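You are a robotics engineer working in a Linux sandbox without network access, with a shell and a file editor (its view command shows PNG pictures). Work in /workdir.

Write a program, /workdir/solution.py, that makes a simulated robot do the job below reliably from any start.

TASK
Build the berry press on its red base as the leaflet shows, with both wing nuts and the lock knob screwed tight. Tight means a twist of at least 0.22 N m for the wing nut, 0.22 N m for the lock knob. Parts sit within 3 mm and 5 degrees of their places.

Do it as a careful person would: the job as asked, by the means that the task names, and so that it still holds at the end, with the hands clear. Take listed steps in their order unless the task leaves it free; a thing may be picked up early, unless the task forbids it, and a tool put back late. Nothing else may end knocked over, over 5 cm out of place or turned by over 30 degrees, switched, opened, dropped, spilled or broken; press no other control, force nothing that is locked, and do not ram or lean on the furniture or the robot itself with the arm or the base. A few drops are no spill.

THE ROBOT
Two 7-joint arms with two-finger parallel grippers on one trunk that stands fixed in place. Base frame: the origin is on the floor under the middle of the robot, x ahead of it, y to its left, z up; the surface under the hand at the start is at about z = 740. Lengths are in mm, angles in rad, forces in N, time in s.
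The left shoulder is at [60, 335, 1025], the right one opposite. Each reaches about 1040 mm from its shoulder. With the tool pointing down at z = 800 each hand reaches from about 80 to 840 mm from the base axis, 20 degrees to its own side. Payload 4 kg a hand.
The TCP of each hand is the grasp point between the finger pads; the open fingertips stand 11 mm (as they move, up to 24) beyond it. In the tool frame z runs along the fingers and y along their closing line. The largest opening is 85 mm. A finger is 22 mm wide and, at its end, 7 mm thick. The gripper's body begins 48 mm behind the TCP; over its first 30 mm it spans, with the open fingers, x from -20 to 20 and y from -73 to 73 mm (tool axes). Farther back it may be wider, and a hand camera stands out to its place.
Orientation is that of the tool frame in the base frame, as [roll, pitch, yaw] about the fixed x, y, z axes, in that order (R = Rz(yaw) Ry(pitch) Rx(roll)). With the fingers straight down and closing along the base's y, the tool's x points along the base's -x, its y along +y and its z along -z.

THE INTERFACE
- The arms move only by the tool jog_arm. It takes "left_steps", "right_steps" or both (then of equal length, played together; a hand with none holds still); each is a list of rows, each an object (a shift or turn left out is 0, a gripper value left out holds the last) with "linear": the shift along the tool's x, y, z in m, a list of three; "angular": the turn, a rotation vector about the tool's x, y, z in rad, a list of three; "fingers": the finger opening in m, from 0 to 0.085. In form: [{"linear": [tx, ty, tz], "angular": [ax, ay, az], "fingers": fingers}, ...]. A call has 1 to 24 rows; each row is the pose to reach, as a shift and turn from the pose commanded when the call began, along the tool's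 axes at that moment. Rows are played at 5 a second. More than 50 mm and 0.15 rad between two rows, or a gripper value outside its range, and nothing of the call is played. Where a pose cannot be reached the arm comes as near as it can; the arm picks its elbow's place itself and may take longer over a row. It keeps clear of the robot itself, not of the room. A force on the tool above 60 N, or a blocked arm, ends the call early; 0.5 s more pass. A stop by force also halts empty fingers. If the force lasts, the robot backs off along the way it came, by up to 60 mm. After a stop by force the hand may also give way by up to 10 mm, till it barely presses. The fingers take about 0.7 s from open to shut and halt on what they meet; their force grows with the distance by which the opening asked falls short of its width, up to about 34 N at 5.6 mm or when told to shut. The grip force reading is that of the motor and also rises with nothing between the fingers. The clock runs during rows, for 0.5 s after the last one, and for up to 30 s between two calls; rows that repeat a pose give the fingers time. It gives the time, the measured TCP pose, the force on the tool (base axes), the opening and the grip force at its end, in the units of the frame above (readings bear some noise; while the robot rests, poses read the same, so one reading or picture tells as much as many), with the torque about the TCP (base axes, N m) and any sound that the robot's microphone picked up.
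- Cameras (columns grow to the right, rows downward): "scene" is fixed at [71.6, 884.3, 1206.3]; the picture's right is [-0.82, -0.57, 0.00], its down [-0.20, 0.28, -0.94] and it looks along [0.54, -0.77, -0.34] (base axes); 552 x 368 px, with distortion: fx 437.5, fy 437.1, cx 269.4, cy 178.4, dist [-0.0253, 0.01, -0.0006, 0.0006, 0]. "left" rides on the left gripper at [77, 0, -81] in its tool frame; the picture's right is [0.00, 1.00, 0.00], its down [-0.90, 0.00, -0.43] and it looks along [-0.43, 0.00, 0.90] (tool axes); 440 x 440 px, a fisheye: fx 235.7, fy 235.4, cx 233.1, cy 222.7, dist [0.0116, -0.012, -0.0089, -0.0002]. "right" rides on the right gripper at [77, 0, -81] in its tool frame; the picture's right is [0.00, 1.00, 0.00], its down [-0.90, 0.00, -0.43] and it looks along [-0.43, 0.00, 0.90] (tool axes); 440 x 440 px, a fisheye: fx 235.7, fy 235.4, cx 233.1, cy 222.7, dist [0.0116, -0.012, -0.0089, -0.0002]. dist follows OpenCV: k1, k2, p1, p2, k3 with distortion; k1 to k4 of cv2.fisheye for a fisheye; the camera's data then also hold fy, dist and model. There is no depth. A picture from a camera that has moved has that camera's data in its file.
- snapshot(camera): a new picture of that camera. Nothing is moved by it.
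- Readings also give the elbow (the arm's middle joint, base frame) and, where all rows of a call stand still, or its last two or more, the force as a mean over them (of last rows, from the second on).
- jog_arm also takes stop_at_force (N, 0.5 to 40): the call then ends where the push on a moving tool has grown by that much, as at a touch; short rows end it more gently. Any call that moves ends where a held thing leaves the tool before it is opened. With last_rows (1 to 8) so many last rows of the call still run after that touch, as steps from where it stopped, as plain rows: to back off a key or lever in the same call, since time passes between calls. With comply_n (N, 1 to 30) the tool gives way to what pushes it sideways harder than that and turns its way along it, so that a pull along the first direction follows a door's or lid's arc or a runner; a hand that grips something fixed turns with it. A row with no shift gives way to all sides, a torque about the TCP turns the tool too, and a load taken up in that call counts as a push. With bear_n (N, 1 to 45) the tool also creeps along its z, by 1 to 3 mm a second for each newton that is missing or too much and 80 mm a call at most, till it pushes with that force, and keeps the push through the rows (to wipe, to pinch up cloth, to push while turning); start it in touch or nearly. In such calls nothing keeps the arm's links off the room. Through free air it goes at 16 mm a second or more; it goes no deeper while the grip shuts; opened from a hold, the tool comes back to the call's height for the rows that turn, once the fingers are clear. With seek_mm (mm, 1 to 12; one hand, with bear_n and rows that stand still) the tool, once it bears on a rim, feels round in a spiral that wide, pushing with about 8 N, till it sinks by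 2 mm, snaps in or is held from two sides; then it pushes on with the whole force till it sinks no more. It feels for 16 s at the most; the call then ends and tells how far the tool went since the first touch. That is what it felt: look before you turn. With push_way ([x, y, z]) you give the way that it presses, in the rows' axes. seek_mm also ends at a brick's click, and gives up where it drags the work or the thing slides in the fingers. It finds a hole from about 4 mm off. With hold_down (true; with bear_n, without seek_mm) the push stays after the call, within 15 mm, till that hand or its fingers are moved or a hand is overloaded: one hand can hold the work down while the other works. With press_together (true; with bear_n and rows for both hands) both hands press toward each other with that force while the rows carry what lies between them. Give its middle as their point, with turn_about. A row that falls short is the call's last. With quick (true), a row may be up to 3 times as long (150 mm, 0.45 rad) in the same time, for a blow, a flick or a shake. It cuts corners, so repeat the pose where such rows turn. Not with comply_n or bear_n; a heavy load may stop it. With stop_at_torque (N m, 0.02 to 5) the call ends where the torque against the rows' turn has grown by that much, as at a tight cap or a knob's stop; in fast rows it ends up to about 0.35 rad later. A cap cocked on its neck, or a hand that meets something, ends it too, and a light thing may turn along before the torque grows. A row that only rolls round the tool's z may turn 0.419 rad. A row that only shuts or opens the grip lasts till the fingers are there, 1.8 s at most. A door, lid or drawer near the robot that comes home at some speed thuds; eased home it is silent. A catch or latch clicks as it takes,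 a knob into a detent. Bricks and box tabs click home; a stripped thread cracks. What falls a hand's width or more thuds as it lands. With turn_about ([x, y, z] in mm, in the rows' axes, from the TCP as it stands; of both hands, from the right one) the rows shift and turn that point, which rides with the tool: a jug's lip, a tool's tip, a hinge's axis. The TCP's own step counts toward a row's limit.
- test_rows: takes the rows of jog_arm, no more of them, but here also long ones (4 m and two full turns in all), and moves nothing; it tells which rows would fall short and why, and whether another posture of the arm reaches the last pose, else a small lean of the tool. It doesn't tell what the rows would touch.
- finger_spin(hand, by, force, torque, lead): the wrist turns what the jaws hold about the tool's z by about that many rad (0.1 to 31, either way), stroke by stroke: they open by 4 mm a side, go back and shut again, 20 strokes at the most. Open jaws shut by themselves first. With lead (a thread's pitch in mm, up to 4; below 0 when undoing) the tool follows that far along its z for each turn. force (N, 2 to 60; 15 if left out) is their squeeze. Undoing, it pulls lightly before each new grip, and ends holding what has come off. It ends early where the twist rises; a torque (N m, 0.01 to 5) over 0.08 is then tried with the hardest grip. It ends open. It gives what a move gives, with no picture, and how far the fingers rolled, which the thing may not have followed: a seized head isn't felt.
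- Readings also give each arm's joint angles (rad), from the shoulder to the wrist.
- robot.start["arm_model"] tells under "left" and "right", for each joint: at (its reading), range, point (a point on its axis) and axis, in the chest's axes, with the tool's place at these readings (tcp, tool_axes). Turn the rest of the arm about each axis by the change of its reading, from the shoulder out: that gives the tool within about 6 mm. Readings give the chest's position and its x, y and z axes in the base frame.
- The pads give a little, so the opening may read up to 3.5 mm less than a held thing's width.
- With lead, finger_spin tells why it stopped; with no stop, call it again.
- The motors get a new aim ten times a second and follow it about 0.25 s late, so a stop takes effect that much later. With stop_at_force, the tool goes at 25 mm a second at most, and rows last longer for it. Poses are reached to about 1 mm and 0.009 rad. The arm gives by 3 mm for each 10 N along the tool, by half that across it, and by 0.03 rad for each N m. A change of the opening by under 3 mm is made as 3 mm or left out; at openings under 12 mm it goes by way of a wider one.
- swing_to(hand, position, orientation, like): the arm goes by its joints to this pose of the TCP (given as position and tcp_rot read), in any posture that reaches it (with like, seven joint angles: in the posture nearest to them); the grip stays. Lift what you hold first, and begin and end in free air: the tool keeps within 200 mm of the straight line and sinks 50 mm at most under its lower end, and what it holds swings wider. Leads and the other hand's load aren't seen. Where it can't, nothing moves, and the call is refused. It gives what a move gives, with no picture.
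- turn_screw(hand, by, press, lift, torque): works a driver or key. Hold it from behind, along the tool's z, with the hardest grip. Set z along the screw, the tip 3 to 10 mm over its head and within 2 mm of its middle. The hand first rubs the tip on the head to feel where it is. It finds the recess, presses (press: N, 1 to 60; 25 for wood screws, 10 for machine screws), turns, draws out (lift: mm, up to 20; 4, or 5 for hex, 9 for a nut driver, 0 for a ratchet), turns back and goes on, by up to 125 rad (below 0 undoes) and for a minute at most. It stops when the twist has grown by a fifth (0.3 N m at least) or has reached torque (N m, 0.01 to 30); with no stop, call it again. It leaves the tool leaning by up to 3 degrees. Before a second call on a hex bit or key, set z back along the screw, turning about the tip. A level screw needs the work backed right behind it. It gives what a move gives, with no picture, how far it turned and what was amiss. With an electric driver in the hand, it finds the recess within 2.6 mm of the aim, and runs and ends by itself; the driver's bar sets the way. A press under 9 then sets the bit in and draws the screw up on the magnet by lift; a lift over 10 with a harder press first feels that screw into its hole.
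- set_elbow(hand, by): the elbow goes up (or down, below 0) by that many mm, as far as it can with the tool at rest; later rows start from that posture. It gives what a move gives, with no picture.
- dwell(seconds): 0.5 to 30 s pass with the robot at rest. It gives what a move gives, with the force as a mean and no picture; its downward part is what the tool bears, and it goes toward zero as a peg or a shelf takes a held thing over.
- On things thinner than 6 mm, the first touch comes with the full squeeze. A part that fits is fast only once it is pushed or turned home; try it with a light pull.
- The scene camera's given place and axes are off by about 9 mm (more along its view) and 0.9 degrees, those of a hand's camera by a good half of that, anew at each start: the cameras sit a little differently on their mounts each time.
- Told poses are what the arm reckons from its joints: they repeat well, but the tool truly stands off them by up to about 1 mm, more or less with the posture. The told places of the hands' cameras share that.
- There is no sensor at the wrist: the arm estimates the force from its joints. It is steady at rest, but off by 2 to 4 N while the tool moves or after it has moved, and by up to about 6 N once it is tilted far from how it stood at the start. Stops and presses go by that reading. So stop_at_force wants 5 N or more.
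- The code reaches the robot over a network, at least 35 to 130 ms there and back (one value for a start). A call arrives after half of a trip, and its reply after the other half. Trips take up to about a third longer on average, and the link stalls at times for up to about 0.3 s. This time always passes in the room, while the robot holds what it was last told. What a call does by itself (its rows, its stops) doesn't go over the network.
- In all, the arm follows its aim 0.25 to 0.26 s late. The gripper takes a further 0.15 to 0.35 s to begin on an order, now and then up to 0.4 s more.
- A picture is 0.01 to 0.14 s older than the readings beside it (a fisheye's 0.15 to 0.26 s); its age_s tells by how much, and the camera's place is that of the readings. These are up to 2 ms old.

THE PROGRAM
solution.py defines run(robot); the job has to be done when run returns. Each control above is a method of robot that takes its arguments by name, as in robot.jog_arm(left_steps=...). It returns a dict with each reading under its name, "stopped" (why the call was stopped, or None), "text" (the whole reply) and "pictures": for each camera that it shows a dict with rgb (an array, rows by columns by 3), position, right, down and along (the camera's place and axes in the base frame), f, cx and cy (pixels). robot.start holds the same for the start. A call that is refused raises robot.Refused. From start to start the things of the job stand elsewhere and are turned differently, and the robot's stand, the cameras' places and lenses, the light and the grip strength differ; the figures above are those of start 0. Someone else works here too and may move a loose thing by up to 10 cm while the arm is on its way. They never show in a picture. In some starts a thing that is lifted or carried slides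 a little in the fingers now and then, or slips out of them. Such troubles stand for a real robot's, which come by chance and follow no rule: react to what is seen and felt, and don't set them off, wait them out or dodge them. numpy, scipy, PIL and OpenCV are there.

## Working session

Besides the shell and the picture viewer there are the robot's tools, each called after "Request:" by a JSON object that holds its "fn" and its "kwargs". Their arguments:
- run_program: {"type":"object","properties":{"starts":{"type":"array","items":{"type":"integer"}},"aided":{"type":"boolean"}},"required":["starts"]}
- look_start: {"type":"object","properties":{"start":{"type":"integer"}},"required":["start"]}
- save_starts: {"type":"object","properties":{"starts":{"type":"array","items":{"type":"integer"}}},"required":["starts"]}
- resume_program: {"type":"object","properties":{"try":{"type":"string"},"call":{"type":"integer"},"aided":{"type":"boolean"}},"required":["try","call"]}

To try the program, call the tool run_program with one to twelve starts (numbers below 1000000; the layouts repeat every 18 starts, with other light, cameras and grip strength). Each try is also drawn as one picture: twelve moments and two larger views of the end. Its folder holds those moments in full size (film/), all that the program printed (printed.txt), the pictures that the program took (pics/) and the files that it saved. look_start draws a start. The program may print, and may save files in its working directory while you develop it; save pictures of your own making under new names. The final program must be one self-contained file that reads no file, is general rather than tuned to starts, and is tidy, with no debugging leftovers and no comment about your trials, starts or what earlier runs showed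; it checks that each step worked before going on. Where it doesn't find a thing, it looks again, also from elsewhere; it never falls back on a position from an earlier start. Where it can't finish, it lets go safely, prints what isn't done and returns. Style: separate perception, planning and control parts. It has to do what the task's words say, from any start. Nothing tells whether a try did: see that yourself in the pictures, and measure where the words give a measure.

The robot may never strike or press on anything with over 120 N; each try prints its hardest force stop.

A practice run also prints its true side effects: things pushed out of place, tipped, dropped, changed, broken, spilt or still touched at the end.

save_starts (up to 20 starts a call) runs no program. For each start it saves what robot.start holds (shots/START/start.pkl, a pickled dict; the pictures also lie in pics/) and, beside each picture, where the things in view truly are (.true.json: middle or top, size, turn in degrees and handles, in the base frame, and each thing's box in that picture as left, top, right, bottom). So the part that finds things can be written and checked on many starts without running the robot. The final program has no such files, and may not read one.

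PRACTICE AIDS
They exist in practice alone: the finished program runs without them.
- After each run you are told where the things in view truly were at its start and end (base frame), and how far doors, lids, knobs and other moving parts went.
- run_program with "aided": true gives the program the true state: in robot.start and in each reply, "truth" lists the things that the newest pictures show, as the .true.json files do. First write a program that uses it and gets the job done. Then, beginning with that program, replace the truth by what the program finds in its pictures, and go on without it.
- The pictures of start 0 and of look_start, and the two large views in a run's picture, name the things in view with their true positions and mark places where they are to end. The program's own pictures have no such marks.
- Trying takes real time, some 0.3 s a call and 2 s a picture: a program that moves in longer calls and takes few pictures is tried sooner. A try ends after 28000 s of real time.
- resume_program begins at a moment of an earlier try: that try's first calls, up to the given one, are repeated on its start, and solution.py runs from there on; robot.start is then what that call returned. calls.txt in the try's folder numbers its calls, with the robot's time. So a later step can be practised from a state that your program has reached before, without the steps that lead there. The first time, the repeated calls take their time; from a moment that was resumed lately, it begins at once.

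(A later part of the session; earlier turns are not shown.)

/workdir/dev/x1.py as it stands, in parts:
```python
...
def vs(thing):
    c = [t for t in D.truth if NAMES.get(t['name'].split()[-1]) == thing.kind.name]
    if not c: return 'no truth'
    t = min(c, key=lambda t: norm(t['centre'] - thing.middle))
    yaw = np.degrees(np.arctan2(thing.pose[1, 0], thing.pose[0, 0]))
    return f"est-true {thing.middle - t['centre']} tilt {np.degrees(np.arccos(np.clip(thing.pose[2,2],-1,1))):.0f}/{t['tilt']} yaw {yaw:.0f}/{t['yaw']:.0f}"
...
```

Request:
{"fn": "run_program", "kwargs": {"starts": [4200,4201,4202,4203,4204,4205,4206,4207,4208,4209]}}

```text
start 4200: the program ran to its end; ended at 675 s after 375 calls; force stops 0; side effects: none; picture: runs/035_start4200/film.png
truly, at the start (base frame, mm): berry press base middle [664.0, -64.0, 849.0], turned 15.0 degrees; oak stave middle [851.0, 290.0, 746.0], turned -44.0 degrees; oak stave middle [554.0, 164.0, 763.0], turned 6.0 degrees; oak stave middle [718.0, 372.0, 746.0], turned 138.0 degrees; oak stave middle [623.0, 320.0, 797.0], turned -93.0 degrees; oak stave middle [542.0, 457.0, 746.0], turned 56.0 degrees; oak stave middle [830.0, 160.0, 746.0], turned -80.0 degrees; oak stave middle [756.0, 341.0, 754.0], turned -44.0 degrees; oak stave middle [813.0, 179.0, 758.0], turned 95.0 degrees; basket hoop middle [521.0, 159.0, 751.0], turned -94.0 degrees; sieve sleeve middle [721.0, -288.0, 802.0], turned -167.0 degrees; wooden plunger middle [778.0, -413.0, 804.0], turned -163.0 degrees; press crossbar middle [459.0, -246.0, 793.0], turned -99.0 degrees; press handle middle [592.0, -300.0, 749.0], turned 108.0 degrees; wing nut middle [540.0, -493.0, 749.0], turned -14.0 degrees; wing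 nut middle [726.0, -500.0, 749.0], turned -1.0 degrees
truly, at the end (base frame, mm): berry press base middle [664.0, -64.0, 849.0], turned 15.0 degrees; oak stave middle [851.0, 290.0, 746.0], turned -44.0 degrees; oak stave middle [554.0, 164.0, 763.0], turned 6.0 degrees; oak stave middle [718.0, 372.0, 746.0], turned 138.0 degrees; oak stave middle [623.0, 320.0, 797.0], turned -93.0 degrees; oak stave middle [542.0, 457.0, 746.0], turned 56.0 degrees; oak stave middle [830.0, 160.0, 746.0], turned -80.0 degrees; oak stave middle [756.0, 341.0, 754.0], turned -44.0 degrees; oak stave middle [813.0, 179.0, 758.0], turned 95.0 degrees; basket hoop middle [521.0, 159.0, 751.0], turned -94.0 degrees; sieve sleeve middle [721.0, -288.0, 802.0], turned -167.0 degrees; wooden plunger middle [778.0, -413.0, 804.0], turned -163.0 degrees; press crossbar middle [661.0, -53.0, 963.0], turned -166.0 degrees; press handle middle [662.0, -52.0, 993.0], turned 14.0 degrees; wing nut middle [540.0, -493.0, 749.0], turned -14.0 degrees; wing nut middle [726.0, -500.0, 749.0], turned -1.0 degrees
lock knob is not where it was | turns 6.9 | 674s

start 4201: the program ran to its end; ended at 618 s after 347 calls; force stops 0; side effects: none; picture: runs/035_start4201/film.png
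truly, at the start (base frame, mm): berry press base middle [614.0, 70.0, 849.0], turned -90.0 degrees; oak stave middle [649.0, 521.0, 746.0], turned 120.0 degrees; oak stave middle [760.0, 219.0, 760.0], turned -67.0 degrees; oak stave middle [702.0, 509.0, 746.0], turned -55.0 degrees; oak stave middle [560.0, 416.0, 758.0], turned 88.0 degrees; oak stave middle [743.0, 228.0, 751.0], turned 113.0 degrees; oak stave middle [433.0, 185.0, 746.0], turned -11.0 degrees; oak stave middle [800.0, 49.0, 746.0], turned -159.0 degrees; oak stave middle [457.0, 549.0, 746.0], turned -155.0 degrees; basket hoop middle [512.0, 312.0, 751.0], turned -91.0 degrees; sieve sleeve middle [710.0, -144.0, 802.0], turned -11.0 degrees; wooden plunger middle [699.0, -288.0, 804.0], turned 122.0 degrees; press crossbar middle [518.0, -232.0, 799.0], turned -92.0 degrees; press handle middle [813.0, -186.0, 749.0], turned 81.0 degrees; wing nut middle [446.0, -27.0, 749.0], turned 166.0 degrees; wing nut middle [583.0, -196.0, 749.0], turned 115.0 degrees
truly, at the end (base frame, mm): berry press base middle [614.0, 70.0, 849.0], turned -90.0 degrees; oak stave middle [649.0, 521.0, 746.0], turned 120.0 degrees; oak stave middle [760.0, 219.0, 760.0], turned -67.0 degrees; oak stave middle [702.0, 509.0, 746.0], turned -55.0 degrees; oak stave middle [560.0, 416.0, 758.0], turned 88.0 degrees; oak stave middle [743.0, 228.0, 751.0], turned 113.0 degrees; oak stave middle [433.0, 185.0, 746.0], turned -11.0 degrees; oak stave middle [800.0, 49.0, 746.0], turned -159.0 degrees; oak stave middle [457.0, 549.0, 746.0], turned -155.0 degrees; basket hoop middle [512.0, 312.0, 751.0], turned -91.0 degrees; sieve sleeve middle [710.0, -144.0, 802.0], turned -11.0 degrees; wooden plunger middle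 [699.0, -288.0, 804.0], turned 122.0 degrees; press crossbar middle [625.0, 71.0, 963.0], turned -91.0 degrees; press handle middle [626.0, 71.0, 993.0], turned 89.0 degrees; wing nut middle [446.0, -27.0, 749.0], turned 166.0 degrees; wing nut middle [583.0, -196.0, 749.0], turned 115.0 degrees
lock knob needs another grasp | turns 6.9 | 618s

start 4202: the program ran to its end; ended at 607 s after 325 calls; force stops 0; side effects: none; picture: runs/035_start4202/film.png
truly, at the start (base frame, mm): berry press base middle [663.0, 70.0, 849.0], turned -90.0 degrees; oak stave middle [480.0, 499.0, 746.0], turned 61.0 degrees; oak stave middle [827.0, 489.0, 746.0], turned 157.0 degrees; oak stave middle [672.0, 331.0, 797.0], turned -161.0 degrees; oak stave middle [672.0, 241.0, 746.0], turned -96.0 degrees; oak stave middle [488.0, 424.0, 797.0], turned 45.0 degrees; oak stave middle [489.0, 175.0, 746.0], turned -130.0 degrees; oak stave middle [723.0, 515.0, 746.0], turned 94.0 degrees; oak stave middle [841.0, -82.0, 746.0], turned 151.0 degrees; basket hoop middle [570.0, 320.0, 751.0], turned -90.0 degrees; sieve sleeve middle [680.0, -157.0, 802.0], turned 19.0 degrees; wooden plunger middle [919.0, -238.0, 804.0], turned 157.0 degrees; press crossbar middle [717.0, -370.0, 789.0], turned 177.0 degrees; press handle middle [514.0, 18.0, 749.0], turned -73.0 degrees; wing nut middle [581.0, -146.0, 749.0], turned 94.0 degrees; wing nut middle [600.0, -294.0, 749.0], turned 146.0 degrees
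truly, at the end (base frame, mm): berry press base middle [664.0, 70.0, 849.0], turned -90.0 degrees; oak stave middle [480.0, 499.0, 746.0], turned 61.0 degrees; oak stave middle [827.0, 489.0, 746.0], turned 157.0 degrees; oak stave middle [672.0, 331.0, 797.0], turned -161.0 degrees; oak stave middle [672.0, 241.0, 746.0], turned -96.0 degrees; oak stave middle [488.0, 424.0, 797.0], turned 45.0 degrees; oak stave middle [489.0, 175.0, 746.0], turned -130.0 degrees; oak stave middle [723.0, 515.0, 746.0], turned 94.0 degrees; oak stave middle [841.0, -82.0, 746.0], turned 151.0 degrees; basket hoop middle [570.0, 320.0, 751.0], turned -90.0 degrees; sieve sleeve middle [680.0, -157.0, 802.0], turned 19.0 degrees; wooden plunger middle [919.0, -238.0, 804.0], turned 157.0 degrees; press crossbar middle [675.0, 71.0, 963.0], turned -91.0 degrees; press handle middle [675.0, 71.0, 993.0], turned -91.0 degrees; wing nut middle [581.0, -146.0, 749.0], turned 94.0 degrees; wing nut middle [600.0, -294.0, 749.0], turned 146.0 degrees
lock knob is not where it was | turns 6.9 | 607s

start 4203: the program ran to its end; ended at 662 s after 369 calls; force stops 0; side effects: none; picture: runs/035_start4203/film.png
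truly, at the start (base frame, mm): berry press base middle [675.0, 88.0, 849.0], turned -179.0 degrees; oak stave middle [490.0, 480.0, 746.0], turned 84.0 degrees; oak stave middle [577.0, 547.0, 746.0], turned -1.0 degrees; oak stave middle [491.0, 55.0, 746.0], turned 167.0 degrees; oak stave middle [653.0, 400.0, 797.0], turned 69.0 degrees; oak stave middle [558.0, 409.0, 746.0], turned -116.0 degrees; oak stave middle [612.0, 443.0, 746.0], turned 26.0 degrees; oak stave middle [844.0, 311.0, 746.0], turned 3.0 degrees; oak stave middle [757.0, 279.0, 778.0], turned 9.0 degrees; basket hoop middle [468.0, 294.0, 751.0], turned -106.0 degrees; sieve sleeve middle [662.0, -196.0, 802.0], turned 93.0 degrees; wooden plunger middle [632.0, -372.0, 804.0], turned 93.0 degrees; press crossbar middle [475.0, -253.0, 799.0], turned -84.0 degrees; press handle middle [549.0, -163.0, 749.0], turned 88.0 degrees; wing nut middle [486.0, -88.0, 749.0], turned 14.0 degrees; wing nut middle [699.0, -86.0, 749.0], turned -41.0 degrees
truly, at the end (base frame, mm): berry press base middle [675.0, 88.0, 849.0], turned -179.0 degrees; oak stave middle [490.0, 480.0, 746.0], turned 84.0 degrees; oak stave middle [577.0, 547.0, 746.0], turned -1.0 degrees; oak stave middle [491.0, 55.0, 746.0], turned 167.0 degrees; oak stave middle [653.0, 400.0, 797.0], turned 69.0 degrees; oak stave middle [558.0, 409.0, 746.0], turned -116.0 degrees; oak stave middle [612.0, 443.0, 746.0], turned 26.0 degrees; oak stave middle [844.0, 311.0, 746.0], turned 3.0 degrees; oak stave middle [757.0, 279.0, 778.0], turned 9.0 degrees; basket hoop middle [468.0, 294.0, 751.0], turned -106.0 degrees; sieve sleeve middle [662.0, -196.0, 802.0], turned 93.0 degrees; wooden plunger middle [632.0, -372.0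, 804.0], turned 93.0 degrees; press crossbar middle [675.0, 76.0, 963.0], turned 0.0 degrees; press handle middle [675.0, 76.0, 993.0], turned -180.0 degrees; wing nut middle [486.0, -88.0, 749.0], turned 14.0 degrees; wing nut middle [699.0, -86.0, 749.0], turned -41.0 degrees
crossbar did not come up | grasp of lock knob failed | turns 6.9 | 662s

start 4204: the program ran to its end; ended at 562 s after 315 calls; force stops 0; side effects: none; picture: runs/035_start4204/film.png
truly, at the start (base frame, mm): berry press base middle [429.0, -514.0, 849.0], turned -43.0 degrees; oak stave middle [880.0, -241.0, 797.0], turned 127.0 degrees; oak stave middle [774.0, -272.0, 751.0], turned -70.0 degrees; oak stave middle [680.0, -91.0, 746.0], turned -29.0 degrees; oak stave middle [798.0, -506.0, 746.0], turned 103.0 degrees; oak stave middle [604.0, -348.0, 746.0], turned -96.0 degrees; oak stave middle [466.0, -332.0, 746.0], turned -29.0 degrees; oak stave middle [646.0, -563.0, 746.0], turned 93.0 degrees; oak stave middle [907.0, -383.0, 746.0], turned -127.0 degrees; basket hoop middle [577.0, -253.0, 751.0], turned 57.0 degrees; sieve sleeve middle [365.0, -716.0, 802.0], turned -157.0 degrees; wooden plunger middle [383.0, -903.0, 804.0], turned -144.0 degrees; press crossbar middle [125.0, -777.0, 755.0], turned -153.0 degrees; press handle middle [562.0, -673.0, 749.0], turned -171.0 degrees; wing nut middle [465.0, -810.0, 749.0], turned -63.0 degrees; wing nut middle [193.0, -893.0, 749.0], turned 169.0 degrees
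truly, at the end (base frame, mm): berry press base middle [429.0, -514.0, 849.0], turned -43.0 degrees; oak stave middle [880.0, -241.0, 797.0], turned 127.0 degrees; oak stave middle [774.0, -272.0, 751.0], turned -70.0 degrees; oak stave middle [680.0, -91.0, 746.0], turned -29.0 degrees; oak stave middle [798.0, -506.0, 746.0], turned 103.0 degrees; oak stave middle [604.0, -348.0, 746.0], turned -96.0 degrees; oak stave middle [466.0, -332.0, 746.0], turned -29.0 degrees; oak stave middle [646.0, -563.0, 746.0], turned 93.0 degrees; oak stave middle [907.0, -383.0, 746.0], turned -127.0 degrees; basket hoop middle [577.0, -253.0, 751.0], turned 57.0 degrees; sieve sleeve middle [365.0, -716.0, 802.0], turned -157.0 degrees; wooden plunger middle [383.0, -903.0, 804.0], turned -144.0 degrees; press crossbar middle [438.0, -507.0, 963.0], turned 136.0 degrees; press handle middle [438.0, -506.0, 993.0], turned -44.0 degrees; wing nut middle [465.0, -810.0, 749.0], turned -63.0 degrees; wing nut middle [193.0, -893.0, 749.0], turned 169.0 degrees
lock knob is not where it was | turns 6.9 | 562s

start 4205: the program ran to its end; ended at 575 s after 312 calls; force stops 0; side effects: none; picture: runs/035_start4205/film.png
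truly, at the start (base frame, mm): berry press base middle [675.0, -90.0, 849.0], turned -86.0 degrees; oak stave middle [615.0, 244.0, 746.0], turned -4.0 degrees; oak stave middle [620.0, 88.0, 746.0], turned -11.0 degrees; oak stave middle [859.0, 317.0, 746.0], turned 148.0 degrees; oak stave middle [579.0, 333.0, 746.0], turned -165.0 degrees; oak stave middle [476.0, 346.0, 746.0], turned -176.0 degrees; oak stave middle [472.0, 280.0, 746.0], turned 12.0 degrees; oak stave middle [785.0, 231.0, 768.0], turned 0.0 degrees; oak stave middle [657.0, 319.0, 752.0], turned -135.0 degrees; basket hoop middle [498.0, 161.0, 751.0], turned -5.0 degrees; sieve sleeve middle [789.0, -338.0, 802.0], turned -52.0 degrees; wooden plunger middle [556.0, -562.0, 804.0], turned -131.0 degrees; press crossbar middle [415.0, -413.0, 789.0], turned -93.0 degrees; press handle middle [531.0, -122.0, 749.0], turned 89.0 degrees; wing nut middle [400.0, -152.0, 749.0], turned -98.0 degrees; wing nut middle [635.0, -263.0, 749.0], turned 6.0 degrees
truly, at the end (base frame, mm): berry press base middle [675.0, -90.0, 849.0], turned -86.0 degrees; oak stave middle [615.0, 244.0, 746.0], turned -4.0 degrees; oak stave middle [620.0, 88.0, 746.0], turned -11.0 degrees; oak stave middle [859.0, 317.0, 746.0], turned 148.0 degrees; oak stave middle [578.0, 333.0, 746.0], turned -163.0 degrees; oak stave middle [476.0, 346.0, 746.0], turned -176.0 degrees; oak stave middle [472.0, 280.0, 746.0], turned 12.0 degrees; oak stave middle [785.0, 231.0, 768.0], turned 0.0 degrees; oak stave middle [657.0, 319.0, 752.0], turned -134.0 degrees; basket hoop middle [498.0, 161.0, 751.0], turned -5.0 degrees; sieve sleeve middle [789.0, -338.0, 802.0], turned -52.0 degrees; wooden plunger middle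 [556.0, -562.0, 804.0], turned -131.0 degrees; press crossbar middle [687.0, -90.0, 963.0], turned 93.0 degrees; press handle middle [686.0, -90.0, 993.0], turned 93.0 degrees; wing nut middle [400.0, -152.0, 749.0], turned -98.0 degrees; wing nut middle [635.0, -263.0, 749.0], turned 6.0 degrees
lock knob needs another grasp | turns 6.9 | 575s

start 4206: the program ran to its end; ended at 1158 s after 534 calls; force stops 2, the hardest at 99 N; side effects: none; picture: runs/035_start4206/film.png
truly, at the start (base frame, mm): berry press base middle [705.0, 143.0, 849.0], turned 178.0 degrees; oak stave middle [526.0, 615.0, 746.0], turned 11.0 degrees; oak stave middle [491.0, 237.0, 746.0], turned 77.0 degrees; oak stave middle [638.0, 535.0, 746.0], turned -21.0 degrees; oak stave middle [672.0, 496.0, 752.0], turned -82.0 degrees; oak stave middle [849.0, 502.0, 746.0], turned 113.0 degrees; oak stave middle [712.0, 212.0, 746.0], turned 24.0 degrees; oak stave middle [780.0, 483.0, 751.0], turned -136.0 degrees; oak stave middle [819.0, 377.0, 751.0], turned 180.0 degrees; basket hoop middle [500.0, 375.0, 751.0], turned -85.0 degrees; sieve sleeve middle [496.0, 89.0, 802.0], turned 124.0 degrees; wooden plunger middle [765.0, -68.0, 804.0], turned -156.0 degrees; press crossbar middle [524.0, -295.0, 789.0], turned -95.0 degrees; press handle middle [594.0, -64.0, 749.0], turned -88.0 degrees; wing nut middle [587.0, -352.0, 749.0], turned 34.0 degrees; wing nut middle [517.0, -43.0, 749.0], turned 65.0 degrees
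truly, at the end (base frame, mm): berry press base middle [704.0, 143.0, 849.0], turned 178.0 degrees; oak stave middle [526.0, 615.0, 746.0], turned 11.0 degrees; oak stave middle [491.0, 237.0, 746.0], turned 77.0 degrees; oak stave middle [638.0, 535.0, 746.0], turned -21.0 degrees; oak stave middle [672.0, 496.0, 752.0], turned -82.0 degrees; oak stave middle [849.0, 502.0, 746.0], turned 113.0 degrees; oak stave middle [712.0, 212.0, 746.0], turned 24.0 degrees; oak stave middle [780.0, 483.0, 751.0], turned -136.0 degrees; oak stave middle [819.0, 377.0, 751.0], turned 180.0 degrees; basket hoop middle [500.0, 375.0, 751.0], turned -85.0 degrees; sieve sleeve middle [496.0, 89.0, 802.0], turned 124.0 degrees; wooden plunger middle [765.0, -68.0, 804.0], turned -156.0 degrees; press crossbar middle [703.0, 162.0, 950.0], turned 14.0 degrees; press handle middle [594.0, -64.0, 749.0], turned -88.0 degrees; wing nut middle [587.0, -352.0, 749.0], turned 34.0 degrees; wing nut middle [517.0, -43.0, 749.0], turned 65.0 degrees
STUCK a crossbar is nowhere to be seen
crossbar does not go in | halted on way (None) | crossbar is not seated | crossbar did not come up | halted on way (None) | halted on way (stopped in row 4 (l | something is in way at stave | halted on way (stopped in row 14 ( | 1158s

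start 4207: the program ran to its end; ended at 178 s after 109 calls; force stops 0; side effects: none; picture: runs/035_start4207/film.png
truly, at the start (base frame, mm): berry press base middle [613.0, -30.0, 849.0], turned -90.0 degrees; oak stave middle [483.0, 439.0, 746.0], turned -105.0 degrees; oak stave middle [752.0, 14.0, 746.0], turned -157.0 degrees; oak stave middle [688.0, 133.0, 746.0], turned 177.0 degrees; oak stave middle [806.0, 124.0, 746.0], turned -58.0 degrees; oak stave middle [501.0, 391.0, 746.0], turned -176.0 degrees; oak stave middle [663.0, 456.0, 746.0], turned -140.0 degrees; oak stave middle [441.0, 318.0, 746.0], turned -12.0 degrees; oak stave middle [414.0, 237.0, 746.0], turned -153.0 degrees; basket hoop middle [533.0, 188.0, 751.0], turned -93.0 degrees; sieve sleeve middle [701.0, -301.0, 802.0], turned -142.0 degrees; wooden plunger middle [768.0, -458.0, 804.0], turned -84.0 degrees; press crossbar middle [442.0, -103.0, 789.0], turned -97.0 degrees; press handle middle [767.0, -138.0, 749.0], turned 83.0 degrees; wing nut middle [610.0, -477.0, 749.0], turned -161.0 degrees; wing nut middle [542.0, -195.0, 749.0], turned -92.0 degrees
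truly, at the end (base frame, mm): berry press base middle [614.0, -30.0, 849.0], turned -90.0 degrees; oak stave middle [483.0, 439.0, 746.0], turned -105.0 degrees; oak stave middle [752.0, 14.0, 746.0], turned -157.0 degrees; oak stave middle [688.0, 133.0, 746.0], turned 177.0 degrees; oak stave middle [806.0, 124.0, 746.0], turned -58.0 degrees; oak stave middle [501.0, 391.0, 746.0], turned -176.0 degrees; oak stave middle [663.0, 456.0, 746.0], turned -140.0 degrees; oak stave middle [441.0, 318.0, 746.0], turned -12.0 degrees; oak stave middle [414.0, 237.0, 746.0], turned -153.0 degrees; basket hoop middle [533.0, 188.0, 751.0], turned -93.0 degrees; sieve sleeve middle [701.0, -301.0, 802.0], turned -142.0 degrees; wooden plunger middle [768.0, -458.0, 804.0], turned -84.0 degrees; press crossbar middle [625.0, -29.0, 963.0], turned 90.0 degrees; press handle middle [625.0, -29.0, 993.0], turned 90.0 degrees; wing nut middle [610.0, -477.0, 749.0], turned -161.0 degrees; wing nut middle [542.0, -195.0, 749.0], turned -92.0 degrees
 | 178s

start 4208: the program ran to its end; ended at 192 s after 109 calls; force stops 0; side effects: none; picture: runs/035_start4208/film.png
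truly, at the start (base frame, mm): berry press base middle [627.0, -90.0, 849.0], turned -89.0 degrees; oak stave middle [464.0, 443.0, 746.0], turned -12.0 degrees; oak stave middle [586.0, 381.0, 746.0], turned -151.0 degrees; oak stave middle [718.0, 322.0, 746.0], turned -165.0 degrees; oak stave middle [473.0, -59.0, 746.0], turned 80.0 degrees; oak stave middle [816.0, 148.0, 746.0], turned 169.0 degrees; oak stave middle [556.0, 83.0, 746.0], turned 90.0 degrees; oak stave middle [840.0, 294.0, 746.0], turned -47.0 degrees; oak stave middle [671.0, 67.0, 746.0], turned 123.0 degrees; basket hoop middle [529.0, 199.0, 751.0], turned 172.0 degrees; sieve sleeve middle [713.0, -286.0, 802.0], turned -17.0 degrees; wooden plunger middle [782.0, -432.0, 804.0], turned 33.0 degrees; press crossbar middle [384.0, -271.0, 755.0], turned 93.0 degrees; press handle middle [663.0, -566.0, 749.0], turned 22.0 degrees; wing nut middle [786.0, -96.0, 749.0], turned -71.0 degrees; wing nut middle [659.0, -397.0, 749.0], turned -175.0 degrees
truly, at the end (base frame, mm): berry press base middle [627.0, -90.0, 849.0], turned -89.0 degrees; oak stave middle [464.0, 443.0, 746.0], turned -12.0 degrees; oak stave middle [586.0, 381.0, 746.0], turned -151.0 degrees; oak stave middle [718.0, 322.0, 746.0], turned -165.0 degrees; oak stave middle [473.0, -59.0, 746.0], turned 80.0 degrees; oak stave middle [816.0, 148.0, 746.0], turned 169.0 degrees; oak stave middle [556.0, 83.0, 746.0], turned 90.0 degrees; oak stave middle [840.0, 294.0, 746.0], turned -47.0 degrees; oak stave middle [671.0, 67.0, 746.0], turned 123.0 degrees; basket hoop middle [529.0, 199.0, 751.0], turned 172.0 degrees; sieve sleeve middle [713.0, -286.0, 802.0], turned -17.0 degrees; wooden plunger middle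 [782.0, -432.0, 804.0], turned 33.0 degrees; press crossbar middle [639.0, -89.0, 963.0], turned -89.0 degrees; press handle middle [640.0, -89.0, 993.0], turned 90.0 degrees; wing nut middle [786.0, -96.0, 749.0], turned -71.0 degrees; wing nut middle [659.0, -397.0, 749.0], turned -175.0 degrees
 | 192s

start 4209: the program ran to its end; ended at 221 s after 137 calls; force stops 0; side effects: none; picture: runs/035_start4209/film.png
truly, at the start (base frame, mm): berry press base middle [614.0, 20.0, 849.0], turned -90.0 degrees; oak stave middle [711.0, 462.0, 746.0], turned 139.0 degrees; oak stave middle [804.0, 191.0, 746.0], turned -74.0 degrees; oak stave middle [556.0, 41.0, 746.0], turned -15.0 degrees; oak stave middle [647.0, 165.0, 746.0], turned 113.0 degrees; oak stave middle [496.0, 378.0, 746.0], turned 14.0 degrees; oak stave middle [603.0, 420.0, 746.0], turned 30.0 degrees; oak stave middle [419.0, 138.0, 746.0], turned 172.0 degrees; oak stave middle [729.0, 182.0, 797.0], turned -163.0 degrees; basket hoop middle [520.0, 270.0, 751.0], turned -90.0 degrees; sieve sleeve middle [893.0, -284.0, 802.0], turned -77.0 degrees; wooden plunger middle [703.0, -441.0, 804.0], turned 69.0 degrees; press crossbar middle [495.0, -387.0, 794.0], turned -76.0 degrees; press handle middle [714.0, -206.0, 749.0], turned 127.0 degrees; wing nut middle [777.0, 68.0, 749.0], turned 49.0 degrees; wing nut middle [627.0, -315.0, 749.0], turned -54.0 degrees
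truly, at the end (base frame, mm): berry press base middle [614.0, 20.0, 849.0], turned -90.0 degrees; oak stave middle [711.0, 462.0, 746.0], turned 139.0 degrees; oak stave middle [804.0, 191.0, 746.0], turned -74.0 degrees; oak stave middle [556.0, 41.0, 746.0], turned -15.0 degrees; oak stave middle [647.0, 165.0, 746.0], turned 113.0 degrees; oak stave middle [496.0, 378.0, 746.0], turned 14.0 degrees; oak stave middle [603.0, 420.0, 746.0], turned 30.0 degrees; oak stave middle [419.0, 138.0, 746.0], turned 172.0 degrees; oak stave middle [729.0, 182.0, 797.0], turned -163.0 degrees; basket hoop middle [520.0, 270.0, 751.0], turned -90.0 degrees; sieve sleeve middle [893.0, -284.0, 802.0], turned -77.0 degrees; wooden plunger middle [703.0, -441.0, 804.0], turned 69.0 degrees; press crossbar middle [624.0, 19.0, 963.0], turned 90.0 degrees; press handle middle [624.0, 19.0, 993.0], turned -90.0 degrees; wing nut middle [777.0, 68.0, 749.0], turned 49.0 degrees; wing nut middle [627.0, -315.0, 749.0], turned -54.0 degrees
 | 221s
```

```bash
cd /workdir; for n in 4200 4201 4202 4203 4204 4205 4207 4208 4209; do echo "== $n"; awk '/FETCH crossbar/{p=1} /STATE crossbar/{p=0} p' runs/035_start$n/log.txt | grep -v confirm | sed 's/ no truth//' | cut -c1-125; done
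```

```text
== 4200
[46 65s] FETCH crossbar at [ 459.3 -246.3  793. ] right tilt 3 w 10 cost 0.6 direct True moves 2 [0. 0. 3.]
[61 116s]  in hand support 0.65 shown 0.60 moved [-1.  -0.  -0.2] turn [-1.   0.2 -0.1]
[65 123s]  in hand support 0.61 shown 0.61 moved [-0.2  0.1  0.1] turn [ 0.1 -0.   0. ]
[65 123s]  PAST False [0. 0. 0.]
[65 123s]  press support 0.83 shown 0.53 moved [-0.3  0.4  0.3] at [661.  -52.1]
[70 132s]  DAB
[73 134s]  in hand support 0.59 shown 0.60 moved [ 0.2 -0.2  0.1] turn [ 0.   0.2 -0. ]
[77 139s]  in hand support 0.58 shown 0.60 moved [ 0.2  0.1 -0.1] turn [0.1 0.1 0.1]
[77 139s]  PAST False [0. 0. 0.]
[77 139s]  press support 0.84 shown 0.53 moved [-0.1  0.1  0.2] at [660.8 -52. ]
[111 191s]  DAB
[114 194s]  in hand support 0.59 shown 0.61 moved [-0.5  0.1  0.1] turn [ 0.1 -0.3 -0.1]
[118 198s]  in hand support 0.58 shown 0.61 moved [ 0.4 -0.2  0.3] turn [ 0.  -0.2  0.1]
[118 198s]  PAST False [0. 0. 0.]
[118 198s]  press support 0.84 shown 0.53 moved [-0.1 -0.4  0.2] at [660.8 -52.4]
[130 218s]  DAB
[133 220s]  in hand support 0.59 shown 0.56 moved [-0.5  0.  -0. ] turn [ 0.  -0.2  0.1]
[133 220s]  release at [660.9 -51.7 965.6] tool tilt 12 F [-1.0, -0.5, -1.0]
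[139 228s]  on seat support 0.71 shown 0.96 views 1 misfit 0.14 moved [ 0.5  0.4 -0.2]
== 4201
[49 64s] FETCH crossbar at [ 518.7 -231.8  799.6] left tilt 13 w 10 cost -0.1 direct True moves 2 [0. 0. 3.]
[63 107s]  in hand support 0.75 shown 0.79 moved [-0.5 -0.3  0.4] turn [-0.3 -0.6 -0.4]
[67 113s]  in hand support 0.69 shown 0.79 moved [ 0.  -0.2 -0.1] turn [-0.1  0.1 -0. ]
[67 113s]  PAST False [0. 0. 0.]
[67 113s]  press support 0.84 shown 0.58 moved [ 0.5 -0.  -0.3] at [625.6  69.4]
[74 124s]  DAB
[77 126s]  in hand support 0.66 shown 0.74 moved [-0.4  0.2 -0. ] turn [-0.1  0.  -0.3]
[77 126s]  release at [625.1  71.1 964.7] tool tilt 12 F [0.0, -3.8, -3.6]
[83 132s]  on seat support 0.69 shown 0.97 views 1 misfit 0.21 moved [-0.2  0.5  0.5]
== 4202
[47 70s] FETCH crossbar at [ 717.6 -371.2  789.5] right tilt 24 w 10 cost 1.0 direct True moves 2 [0. 0. 3.]
[62 107s]  in hand support 0.55 shown 0.84 moved [-0.7  1.   1.9] turn [ 0.6 -0.1  0.2]
[66 116s]  in hand support 0.68 shown 0.84 moved [-0.1 -0.   0.3] turn [-0.2  0.4 -0.1]
[66 116s]  PAST False [0. 0. 0.]
[66 116s]  press support 0.83 shown 0.96 moved [0.8 0.1 0.8] at [674.7  69.8]
[72 126s]  DAB
[75 128s]  in hand support 0.67 shown 0.78 moved [-0.3 -0.2  1.1] turn [ 0.5 -0.1 -0.1]
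[75 128s]  release at [675.4  72.1 965.6] tool tilt 25 F [1.1, -5.6, -0.2]
[81 137s]  on seat support 0.71 shown 0.95 views 1 misfit 0.40 moved [ 1.6  1.4 -0.1]
== 4203
[47 64s] FETCH crossbar at [ 474.5 -252.5  800.4] left tilt 12 w 10 cost 0.2 direct True moves 2 [0. 0. 3.]
[59 114s] MISHAP the crossbar did not come up
[60 116s] SEARCH NEAR [ 474.3 -252.3  864.2]
[69 127s]  missing {}
[69 127s] FETCH crossbar at [ 469.9 -255.4  800.3] left tilt 12 w 10 cost 0.2 direct True moves 2 [0. 0. 3.]
[83 148s]  in hand support 0.64 shown 0.55 moved [-1.2  0.5 -0.1] turn [-0.3  0.2 -0.2]
[87 156s]  in hand support 0.56 shown 0.55 moved [-1.   0.1  0.8] turn [-0.1 -0.3  0.1]
[87 156s]  PAST False [0. 0. 0.]
[87 156s]  press support 0.76 shown 0.52 moved [-0.   0.3  0.2] at [675.6  76. ]
[122 210s]  DAB
[125 212s]  in hand support 0.59 shown 0.50 moved [ 0.2 -0.2  2.2] turn [ 1.9 -3.8  0. ]
[129 217s]  in hand support 0.59 shown 0.52 moved [-0.5  0.  -0. ] turn [-0.1 -0.1  0.2]
[129 217s]  PAST False [0. 0. 0.]
[129 217s]  press support 0.78 shown 0.51 moved [0.2 0.1 0.3] at [675.8  76.2]
[135 227s]  DAB
[138 229s]  in hand support 0.49 shown 0.50 moved [-0.2 -0.2  0.5] turn [-0.1 -0.1 -0.2]
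[142 234s]  in hand support 0.56 shown 0.52 moved [-1.2  0.1  1.2] turn [-0.2 -0.7  0.1]
[142 234s]  PAST False [0. 0. 0.]
[142 234s]  press support 0.76 shown 0.47 moved [-0.1 -0.1  0.4] at [675.7  76. ]
[148 243s]  DAB
[151 246s]  in hand support 0.55 shown 0.50 moved [-0.3 -0.2  0.8] turn [-0.2 -0.3 -0. ]
[151 246s]  release at [675.4  75.6 965.9] tool tilt 17 F [-1.3, -0.6, 3.8]
[157 254s]  on seat support 0.69 shown 0.96 views 1 misfit 0.21 moved [-0.3 -0.9  0.4]
== 4204
[49 68s] FETCH crossbar at [ 124.6 -777.7  755. ] right tilt 15 w 10 cost 5.5 direct True moves 2 [0. 0. 3.]
[65 122s]  in hand support 0.72 shown 0.75 moved [23.3  0.5 23.9] turn [ 0.1 68.6  0. ]
[69 130s]  in hand support 0.69 shown 0.77 moved [ 4.  -0.8  0.6] turn [-0.4  7.6 -0.3]
[69 130s]  PAST False [0. 0. 0.]
[69 130s]  press support 0.85 shown 0.55 moved [0.3 0.6 0. ] at [ 436.8 -505.6]
[74 139s]  DAB
[77 141s]  in hand support 0.63 shown 0.79 moved [-0.1 -0.2  0.1] turn [-0.3  0.1 -0. ]
[77 141s]  release at [ 437.  -506.1  964.8] tool tilt 1 F [-2.8, 0.6, -3.4]
[83 149s]  on seat support 0.74 shown 0.97 views 1 misfit 0.10 moved [-0.4  0.3  0.2]
== 4205
[46 65s] FETCH crossbar at [ 414.1 -412.2  789.5] right tilt 12 w 10 cost 0.4 direct True moves 2 [0. 0. 3.]
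[65 123s]  in hand support 0.65 shown 0.78 moved [0.6 0.2 0.5] turn [ 0.3  0.2 -0.1]
[70 135s]  in hand support 0.64 shown 0.78 moved [ 0.1 -0.4 -0.3] turn [-0.1  0.1 -0.1]
[70 135s]  PAST False [0. 0. 0.]
[70 135s]  press support 0.68 shown 0.54 moved [ 0.3  0.2 -0.5] at [686.3 -88.6]
[76 146s]  DAB
[79 149s]  in hand support 0.58 shown 0.74 moved [-1.6  0.  -0.2] turn [-0.  -5.8  0.1]
[79 149s]  release at [688.6 -89.3 965.1] tool tilt 12 F [-3.4, -1.4, -0.9]
[85 158s]  on seat support 0.64 shown 0.96 views 1 misfit 0.40 moved [-0.7 -1.3 -0.9]
== 4207
[46 66s] FETCH crossbar at [ 441.9 -103.2  789.5] left tilt 12 w 10 cost -1.7 direct True moves 2 [0. 0. 3.]
[60 100s]  in hand support 0.73 shown 0.79 moved [-0.3  0.8 -0.4] turn [-0.2 -0.4  0.2]
[65 111s]  in hand support 0.67 shown 0.78 moved [ 0.1 -0.6  0. ] turn [-0.1  0.1 -0.1]
[65 111s]  PAST False [0. 0. 0.]
[65 111s]  press support 0.82 shown 0.57 moved [ 1.   0.  -0.2] at [625.6 -30.3]
[68 119s]  SEEK 4 it sank and bears again, or is
[71 121s]  in hand support 0.64 shown 0.74 moved [ 0.7 -0.6  0.4] turn [ 0.1  0.5 -0.8]
[71 121s]  release at [624.5 -28.9 963.9] tool tilt 12 F [0.0, -0.3, -4.5]
[77 130s]  on seat support 0.68 shown 0.96 views 1 misfit 0.17 moved [-0.5  0.8  0.2]
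== 4208
[46 69s] FETCH crossbar at [ 383.5 -272.5  755. ] right tilt 0 w 10 cost 6.4 direct True moves 2 [0. 0. 3.]
[61 108s]  in hand support 0.64 shown 0.95 moved [-20.7   0.4  31.1] turn [  0.2 -81.5  -0.2]
[66 121s]  in hand support 0.61 shown 0.95 moved [-0.4  0.1  0.1] turn [-0.1 -0.4  0. ]
[66 121s]  PAST False [0. 0. 0.]
[66 121s]  press support 0.66 shown 0.90 moved [0.8 0.1 0.2] at [639.3 -90.1]
[69 134s]  SEEK 4  it sank and bears again, or i
[72 137s]  in hand support 0.55 shown 0.91 moved [ 1.5 -0.4  0.5] turn [ 0.7  0.8 -0.7]
[72 137s]  release at [640.4 -88.4 963.3] tool tilt 10 F [-0.9, 0.7, -1.5]
[78 146s]  on seat support 0.65 shown 0.96 views 1 misfit 0.35 moved [ 1.1  1.6 -0.1]
== 4209
[47 68s] FETCH crossbar at [ 495.2 -387.2  793.8] right tilt 14 w 10 cost 0.3 direct True moves 2 [0. 0. 3.]
[62 115s]  in hand support 0.71 shown 0.77 moved [ 0.1 -0.  -0.5] turn [-0.5  0.3 -0.2]
[67 126s]  in hand support 0.70 shown 0.78 moved [ 0.1 -0.3 -0. ] turn [ 0.1 -0.2 -0.1]
[67 126s]  PAST False [0. 0. 0.]
[67 126s]  press support 0.82 shown 0.58 moved [ 0.5  1.3 -0.1] at [624.6  20.5]
[73 134s]  in hand support 0.64 shown 0.76 moved [ 0.3 -0.2  0.2] turn [ 0.1  0.2 -0.3]
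[73 134s]  release at [623.1  19.5 965.2] tool tilt 12 F [1.2, 2.8, -3.3]
[79 142s]  on seat support 0.70 shown 0.95 views 1 misfit 0.46 moved [-0.8 -1.8  0.8]
```

```bash
cd /workdir; sed 's/ no truth//' runs/035_start4206/log.txt | cut -c1-190 | head -90; grep -n -i "force" runs/035_start4206/calls.log | grep -v "stop_at_force': [0-9]*}.*q7 [-0-9.]* $" | cut -c1-260 | head
```

```text
[46 66s]  missing {}
[46 66s] STATE survey cpu 26
[46 66s] FETCH crossbar at [ 524.4 -295.9  789.5] left tilt 24 w 10 cost 0.9 direct True moves 2 [0. 0. 3.]
[50 96s]  confirm moved 1.2 turn 0.2
[60 108s]  in hand support 0.67 shown 0.48 moved [-0.1 -0.1 -0.6] turn [-0.5  0.  -0.1]
[64 114s]  in hand support 0.61 shown 0.47 moved [-1.4  0.2  0. ] turn [-0.  -0.4  0. ]
[64 114s]  PAST False [0. 0. 0.]
[64 114s]  press support 0.83 shown 0.44 moved [ 0.1  0.3 -0. ] at [704.3 130.9]
[67 125s]  SEEK 4 it sank and bears again, or is
[68 142s]  SEEK 4 
[71 144s]  in hand support 0.54 shown 0.47 moved [ 0.5 -1.1  0.1] turn [ 0.6 -0.1 -0.8]
[75 150s]  in hand support 0.61 shown 0.49 moved [0.5 0.1 0.6] turn [-0.2 -0.3  0.2]
[75 150s]  PAST False [0. 0. 0.]
[75 150s]  press support 0.86 shown 0.45 moved [ 0.  -0.2  0.4] at [704.3 130.6]
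[78 160s]  SEEK 6 it sank and bears again, or is
[79 177s]  SEEK 6 
[82 179s]  in hand support 0.67 shown 0.45 moved [ 2.9  1.9 -5.7] turn [-2.7 -2.1  0.2]
[86 183s]  in hand support 0.63 shown 0.47 moved [-0.   1.   0.2] turn [-0.3 -0.3  0.4]
[86 183s]  PAST False [0. 0. 0.]
[86 183s]  press support 0.84 shown 0.44 moved [-0.2 -0.1  0.3] at [704.2 130.5]
[89 192s]  SEEK 8 it sank and bears again, or is
[90 202s]  SEEK 8 it sank and bears again, or is
[93 204s]  in hand support 0.57 shown 0.48 moved [ 0.1 -1.3  0.1] turn [ 0.7  0.1 -0.7]
[94 206s] MISHAP the crossbar does not go in
[96 209s] MISHAP halted on the way (None)
[101 213s]  in hand support 0.73 shown 0.38 moved [-6.6 -0.4 10.4] turn [ 2.1 -0.4  0.1]
[101 213s]  PAST False [0. 0. 0.]
[101 213s]  press support 0.86 shown 0.43 moved [ 0.  -0.   0.4] at [704.2 130.5]
[104 219s]  SEEK 4 it sank and bears again, or is
[105 226s]  SEEK 4 it sank and bears again, or is
[108 228s]  in hand support 0.67 shown 0.41 moved [ 0.4 -0.1  1.2] turn [ 0.2 -0.2 -0.5]
[112 232s]  release at [ 701.7  133.9 1006. ] tool tilt 29 F [-2.1, -0.4, -0.8]
[118 238s]  on seat support 0.78 shown 0.97 views 1 misfit 5.71 moved [-4.2  4.8 15.6]
[124 245s]  press support 0.74 shown 0.65 moved [-0.1  0.3  0.3] at [704.1 130.7]
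[124 245s]  on seat support 0.71 shown 0.95 views 3 misfit 5.67 moved [-3.8  4.  15.6]
[124 245s] MISHAP the crossbar is not seated
[124 245s] FETCH crossbar at [700.  135.  979.4] left tilt 19 w 10 cost -3.3 direct True moves 2 [0. 0. 3.]
[128 252s]  confirm moved 0.9 turn 0.2
[136 265s] MISHAP the crossbar did not come up
[137 266s] SEARCH NEAR [700.5 135.8 979.4]
[138 268s] MISHAP halted on the way (None)
[139 270s] MISHAP halted on the way (stopped in row 4 (left hand): the force on the tool passed its limit at 99 N (the readings are from after the stop); the commanded pose is now the measur
[142 274s]  missing {'crossbar': 1, 'stave': 1}
[142 274s] SEARCH EVERYWHERE crossbar
[173 323s]  missing {}
[173 323s] SEARCH NEAR [ 558.  -407.8  772.7]
[183 359s]  missing {'crossbar': 1}
[183 359s] SEARCH EVERYWHERE crossbar
[215 412s]  missing {}
[215 412s] SEARCH NEAR [739.3 730.7 776.2]
[225 453s]  missing {'crossbar': 1}
[225 453s] HEMMED stave [711.9 211.7 746. ]
[225 453s] FETCH stave at [711.9 211.7 746. ] left tilt 0 w 36 cost 0.7 direct None moves 8 [-14.  28.   8.]
[229 466s]  confirm moved 0.4 turn 0.0
[231 469s] MISHAP something is in the way at the stave
[233 471s] SEARCH NEAR [712.2 212.1 746. ]
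[246 496s]  missing {'crossbar': 1}
[246 496s] SEARCH EVERYWHERE crossbar
[280 546s]  missing {'crossbar': 1}
[280 546s] SEARCH NEAR [704.6 141.7 849. ]
[290 584s]  missing {'crossbar': 1}
[290 584s] SEARCH NEAR [705.4 389.4 755.8]
[300 612s]  missing {'crossbar': 1}
[300 612s] SEARCH NEAR [500.3 374.2 751.5]
[309 630s]  missing {'crossbar': 1}
[309 630s] SEARCH NEAR [496.   87.9 802.5]
[319 654s]  missing {'crossbar': 1}
[319 654s] SEARCH NEAR [764.7 -68.5 804. ]
[328 675s]  missing {'crossbar': 1}
[328 675s] SEARCH EVERYWHERE crossbar
[361 726s]  missing {'crossbar': 1}
[361 726s] SEARCH NEAR [704.6 141.7 849. ]
[371 766s]  missing {'crossbar': 1, 'stave': 1}
[371 766s] SEARCH NEAR [705.4 389.4 755.8]
[382 798s]  missing {'crossbar': 1, 'stave': 1}
[382 798s] SEARCH NEAR [500.1 374.2 751.5]
[391 821s]  missing {'crossbar': 1, 'stave': 1}
[391 821s] SEARCH NEAR [496.1  88.2 802.5]
[400 845s]  missing {'crossbar': 1, 'stave': 1}
[400 845s] SEARCH NEAR [765.  -68.6 804. ]
[401 857s] MISHAP halted on the way (stopped in row 14 (left hand): the force on the tool passed its limit at 77 N (the readings are from after the stop); the commanded pose is now the measu
[407 867s]  missing {'crossbar': 1, 'stave': 1}
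[407 867s] SEARCH EVERYWHERE crossbar
[439 918s]  missing {'crossbar': 1}
[439 918s] SEARCH NEAR [704.6 141.7 849. ]
[449 960s]  missing {'crossbar': 1}
[449 960s] SEARCH NEAR [705.4 389.4 755.8]
[459 989s]  missing {'crossbar': 1}
[459 989s] SEARCH NEAR [500.5 374.1 751.5]
[471 1016s]  missing {'crossbar': 1}
66:66 118.7 jog_arm {'stop_at_force': 10} l 7 p[ 699.2  133.1 1044.7] F[-2.1 -0.2 -2. ] M[0.35, -0.13, 0.31] w10.0/31.1 q7 -0.066 stopped in row 7 (left hand): the force on the tool changed by as much as was asked; the commanded pose now li
77:77 153.9 jog_arm {'stop_at_force': 10} l 7 p[ 698.3  131.9 1043. ] F[-1.5 -1.1 -1.6] M[0.19, 0.02, 0.28] w10.0/31.2 q7 -0.077 stopped in row 7 (left hand): the force on the tool changed by as much as was asked; the commanded pose now li
88:88 187.2 jog_arm {'stop_at_force': 10} l 9 p[ 697.1  133.9 1042.4] F[-2.6  0.5 -1.3] M[0.07, 0.01, 0.22] w10.0/31.1 q7 -0.166 stopped in row 6 (left hand): the force on the tool changed by as much as was asked; the commanded pose now li
103:103 215.8 jog_arm {'stop_at_force': 10} l 6 p[ 695.2  132.4 1047.7] F[-6.6 -0.1 -2.1] M[0.3, 0.01, 0.22] w5.5/29.8 q7 -0.122 stopped in row 6 (left hand): the force on the tool changed by as much as was asked; the commanded pose now li
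139:139 270.1 jog_arm  l 14 p[667.8 173.  950.8] F[-0.7  2.   0.8] M[-0.3, -0.15, 0.21] w86.5/1.6 q7 2.145 stopped in row 4 (left hand): the force on the tool passed its limit at 99 N (the readings are from after the 
401:401 857.4 jog_arm  l 14 p[719.2  77.8 946.1] F[ 0.2 -1.7 -2.6] M[0.0, 0.16, 0.19] w85.2/0.2 q7 -0.983 stopped in row 14 (left hand): the force on the tool passed its limit at 77 N (the readings are from after the
```

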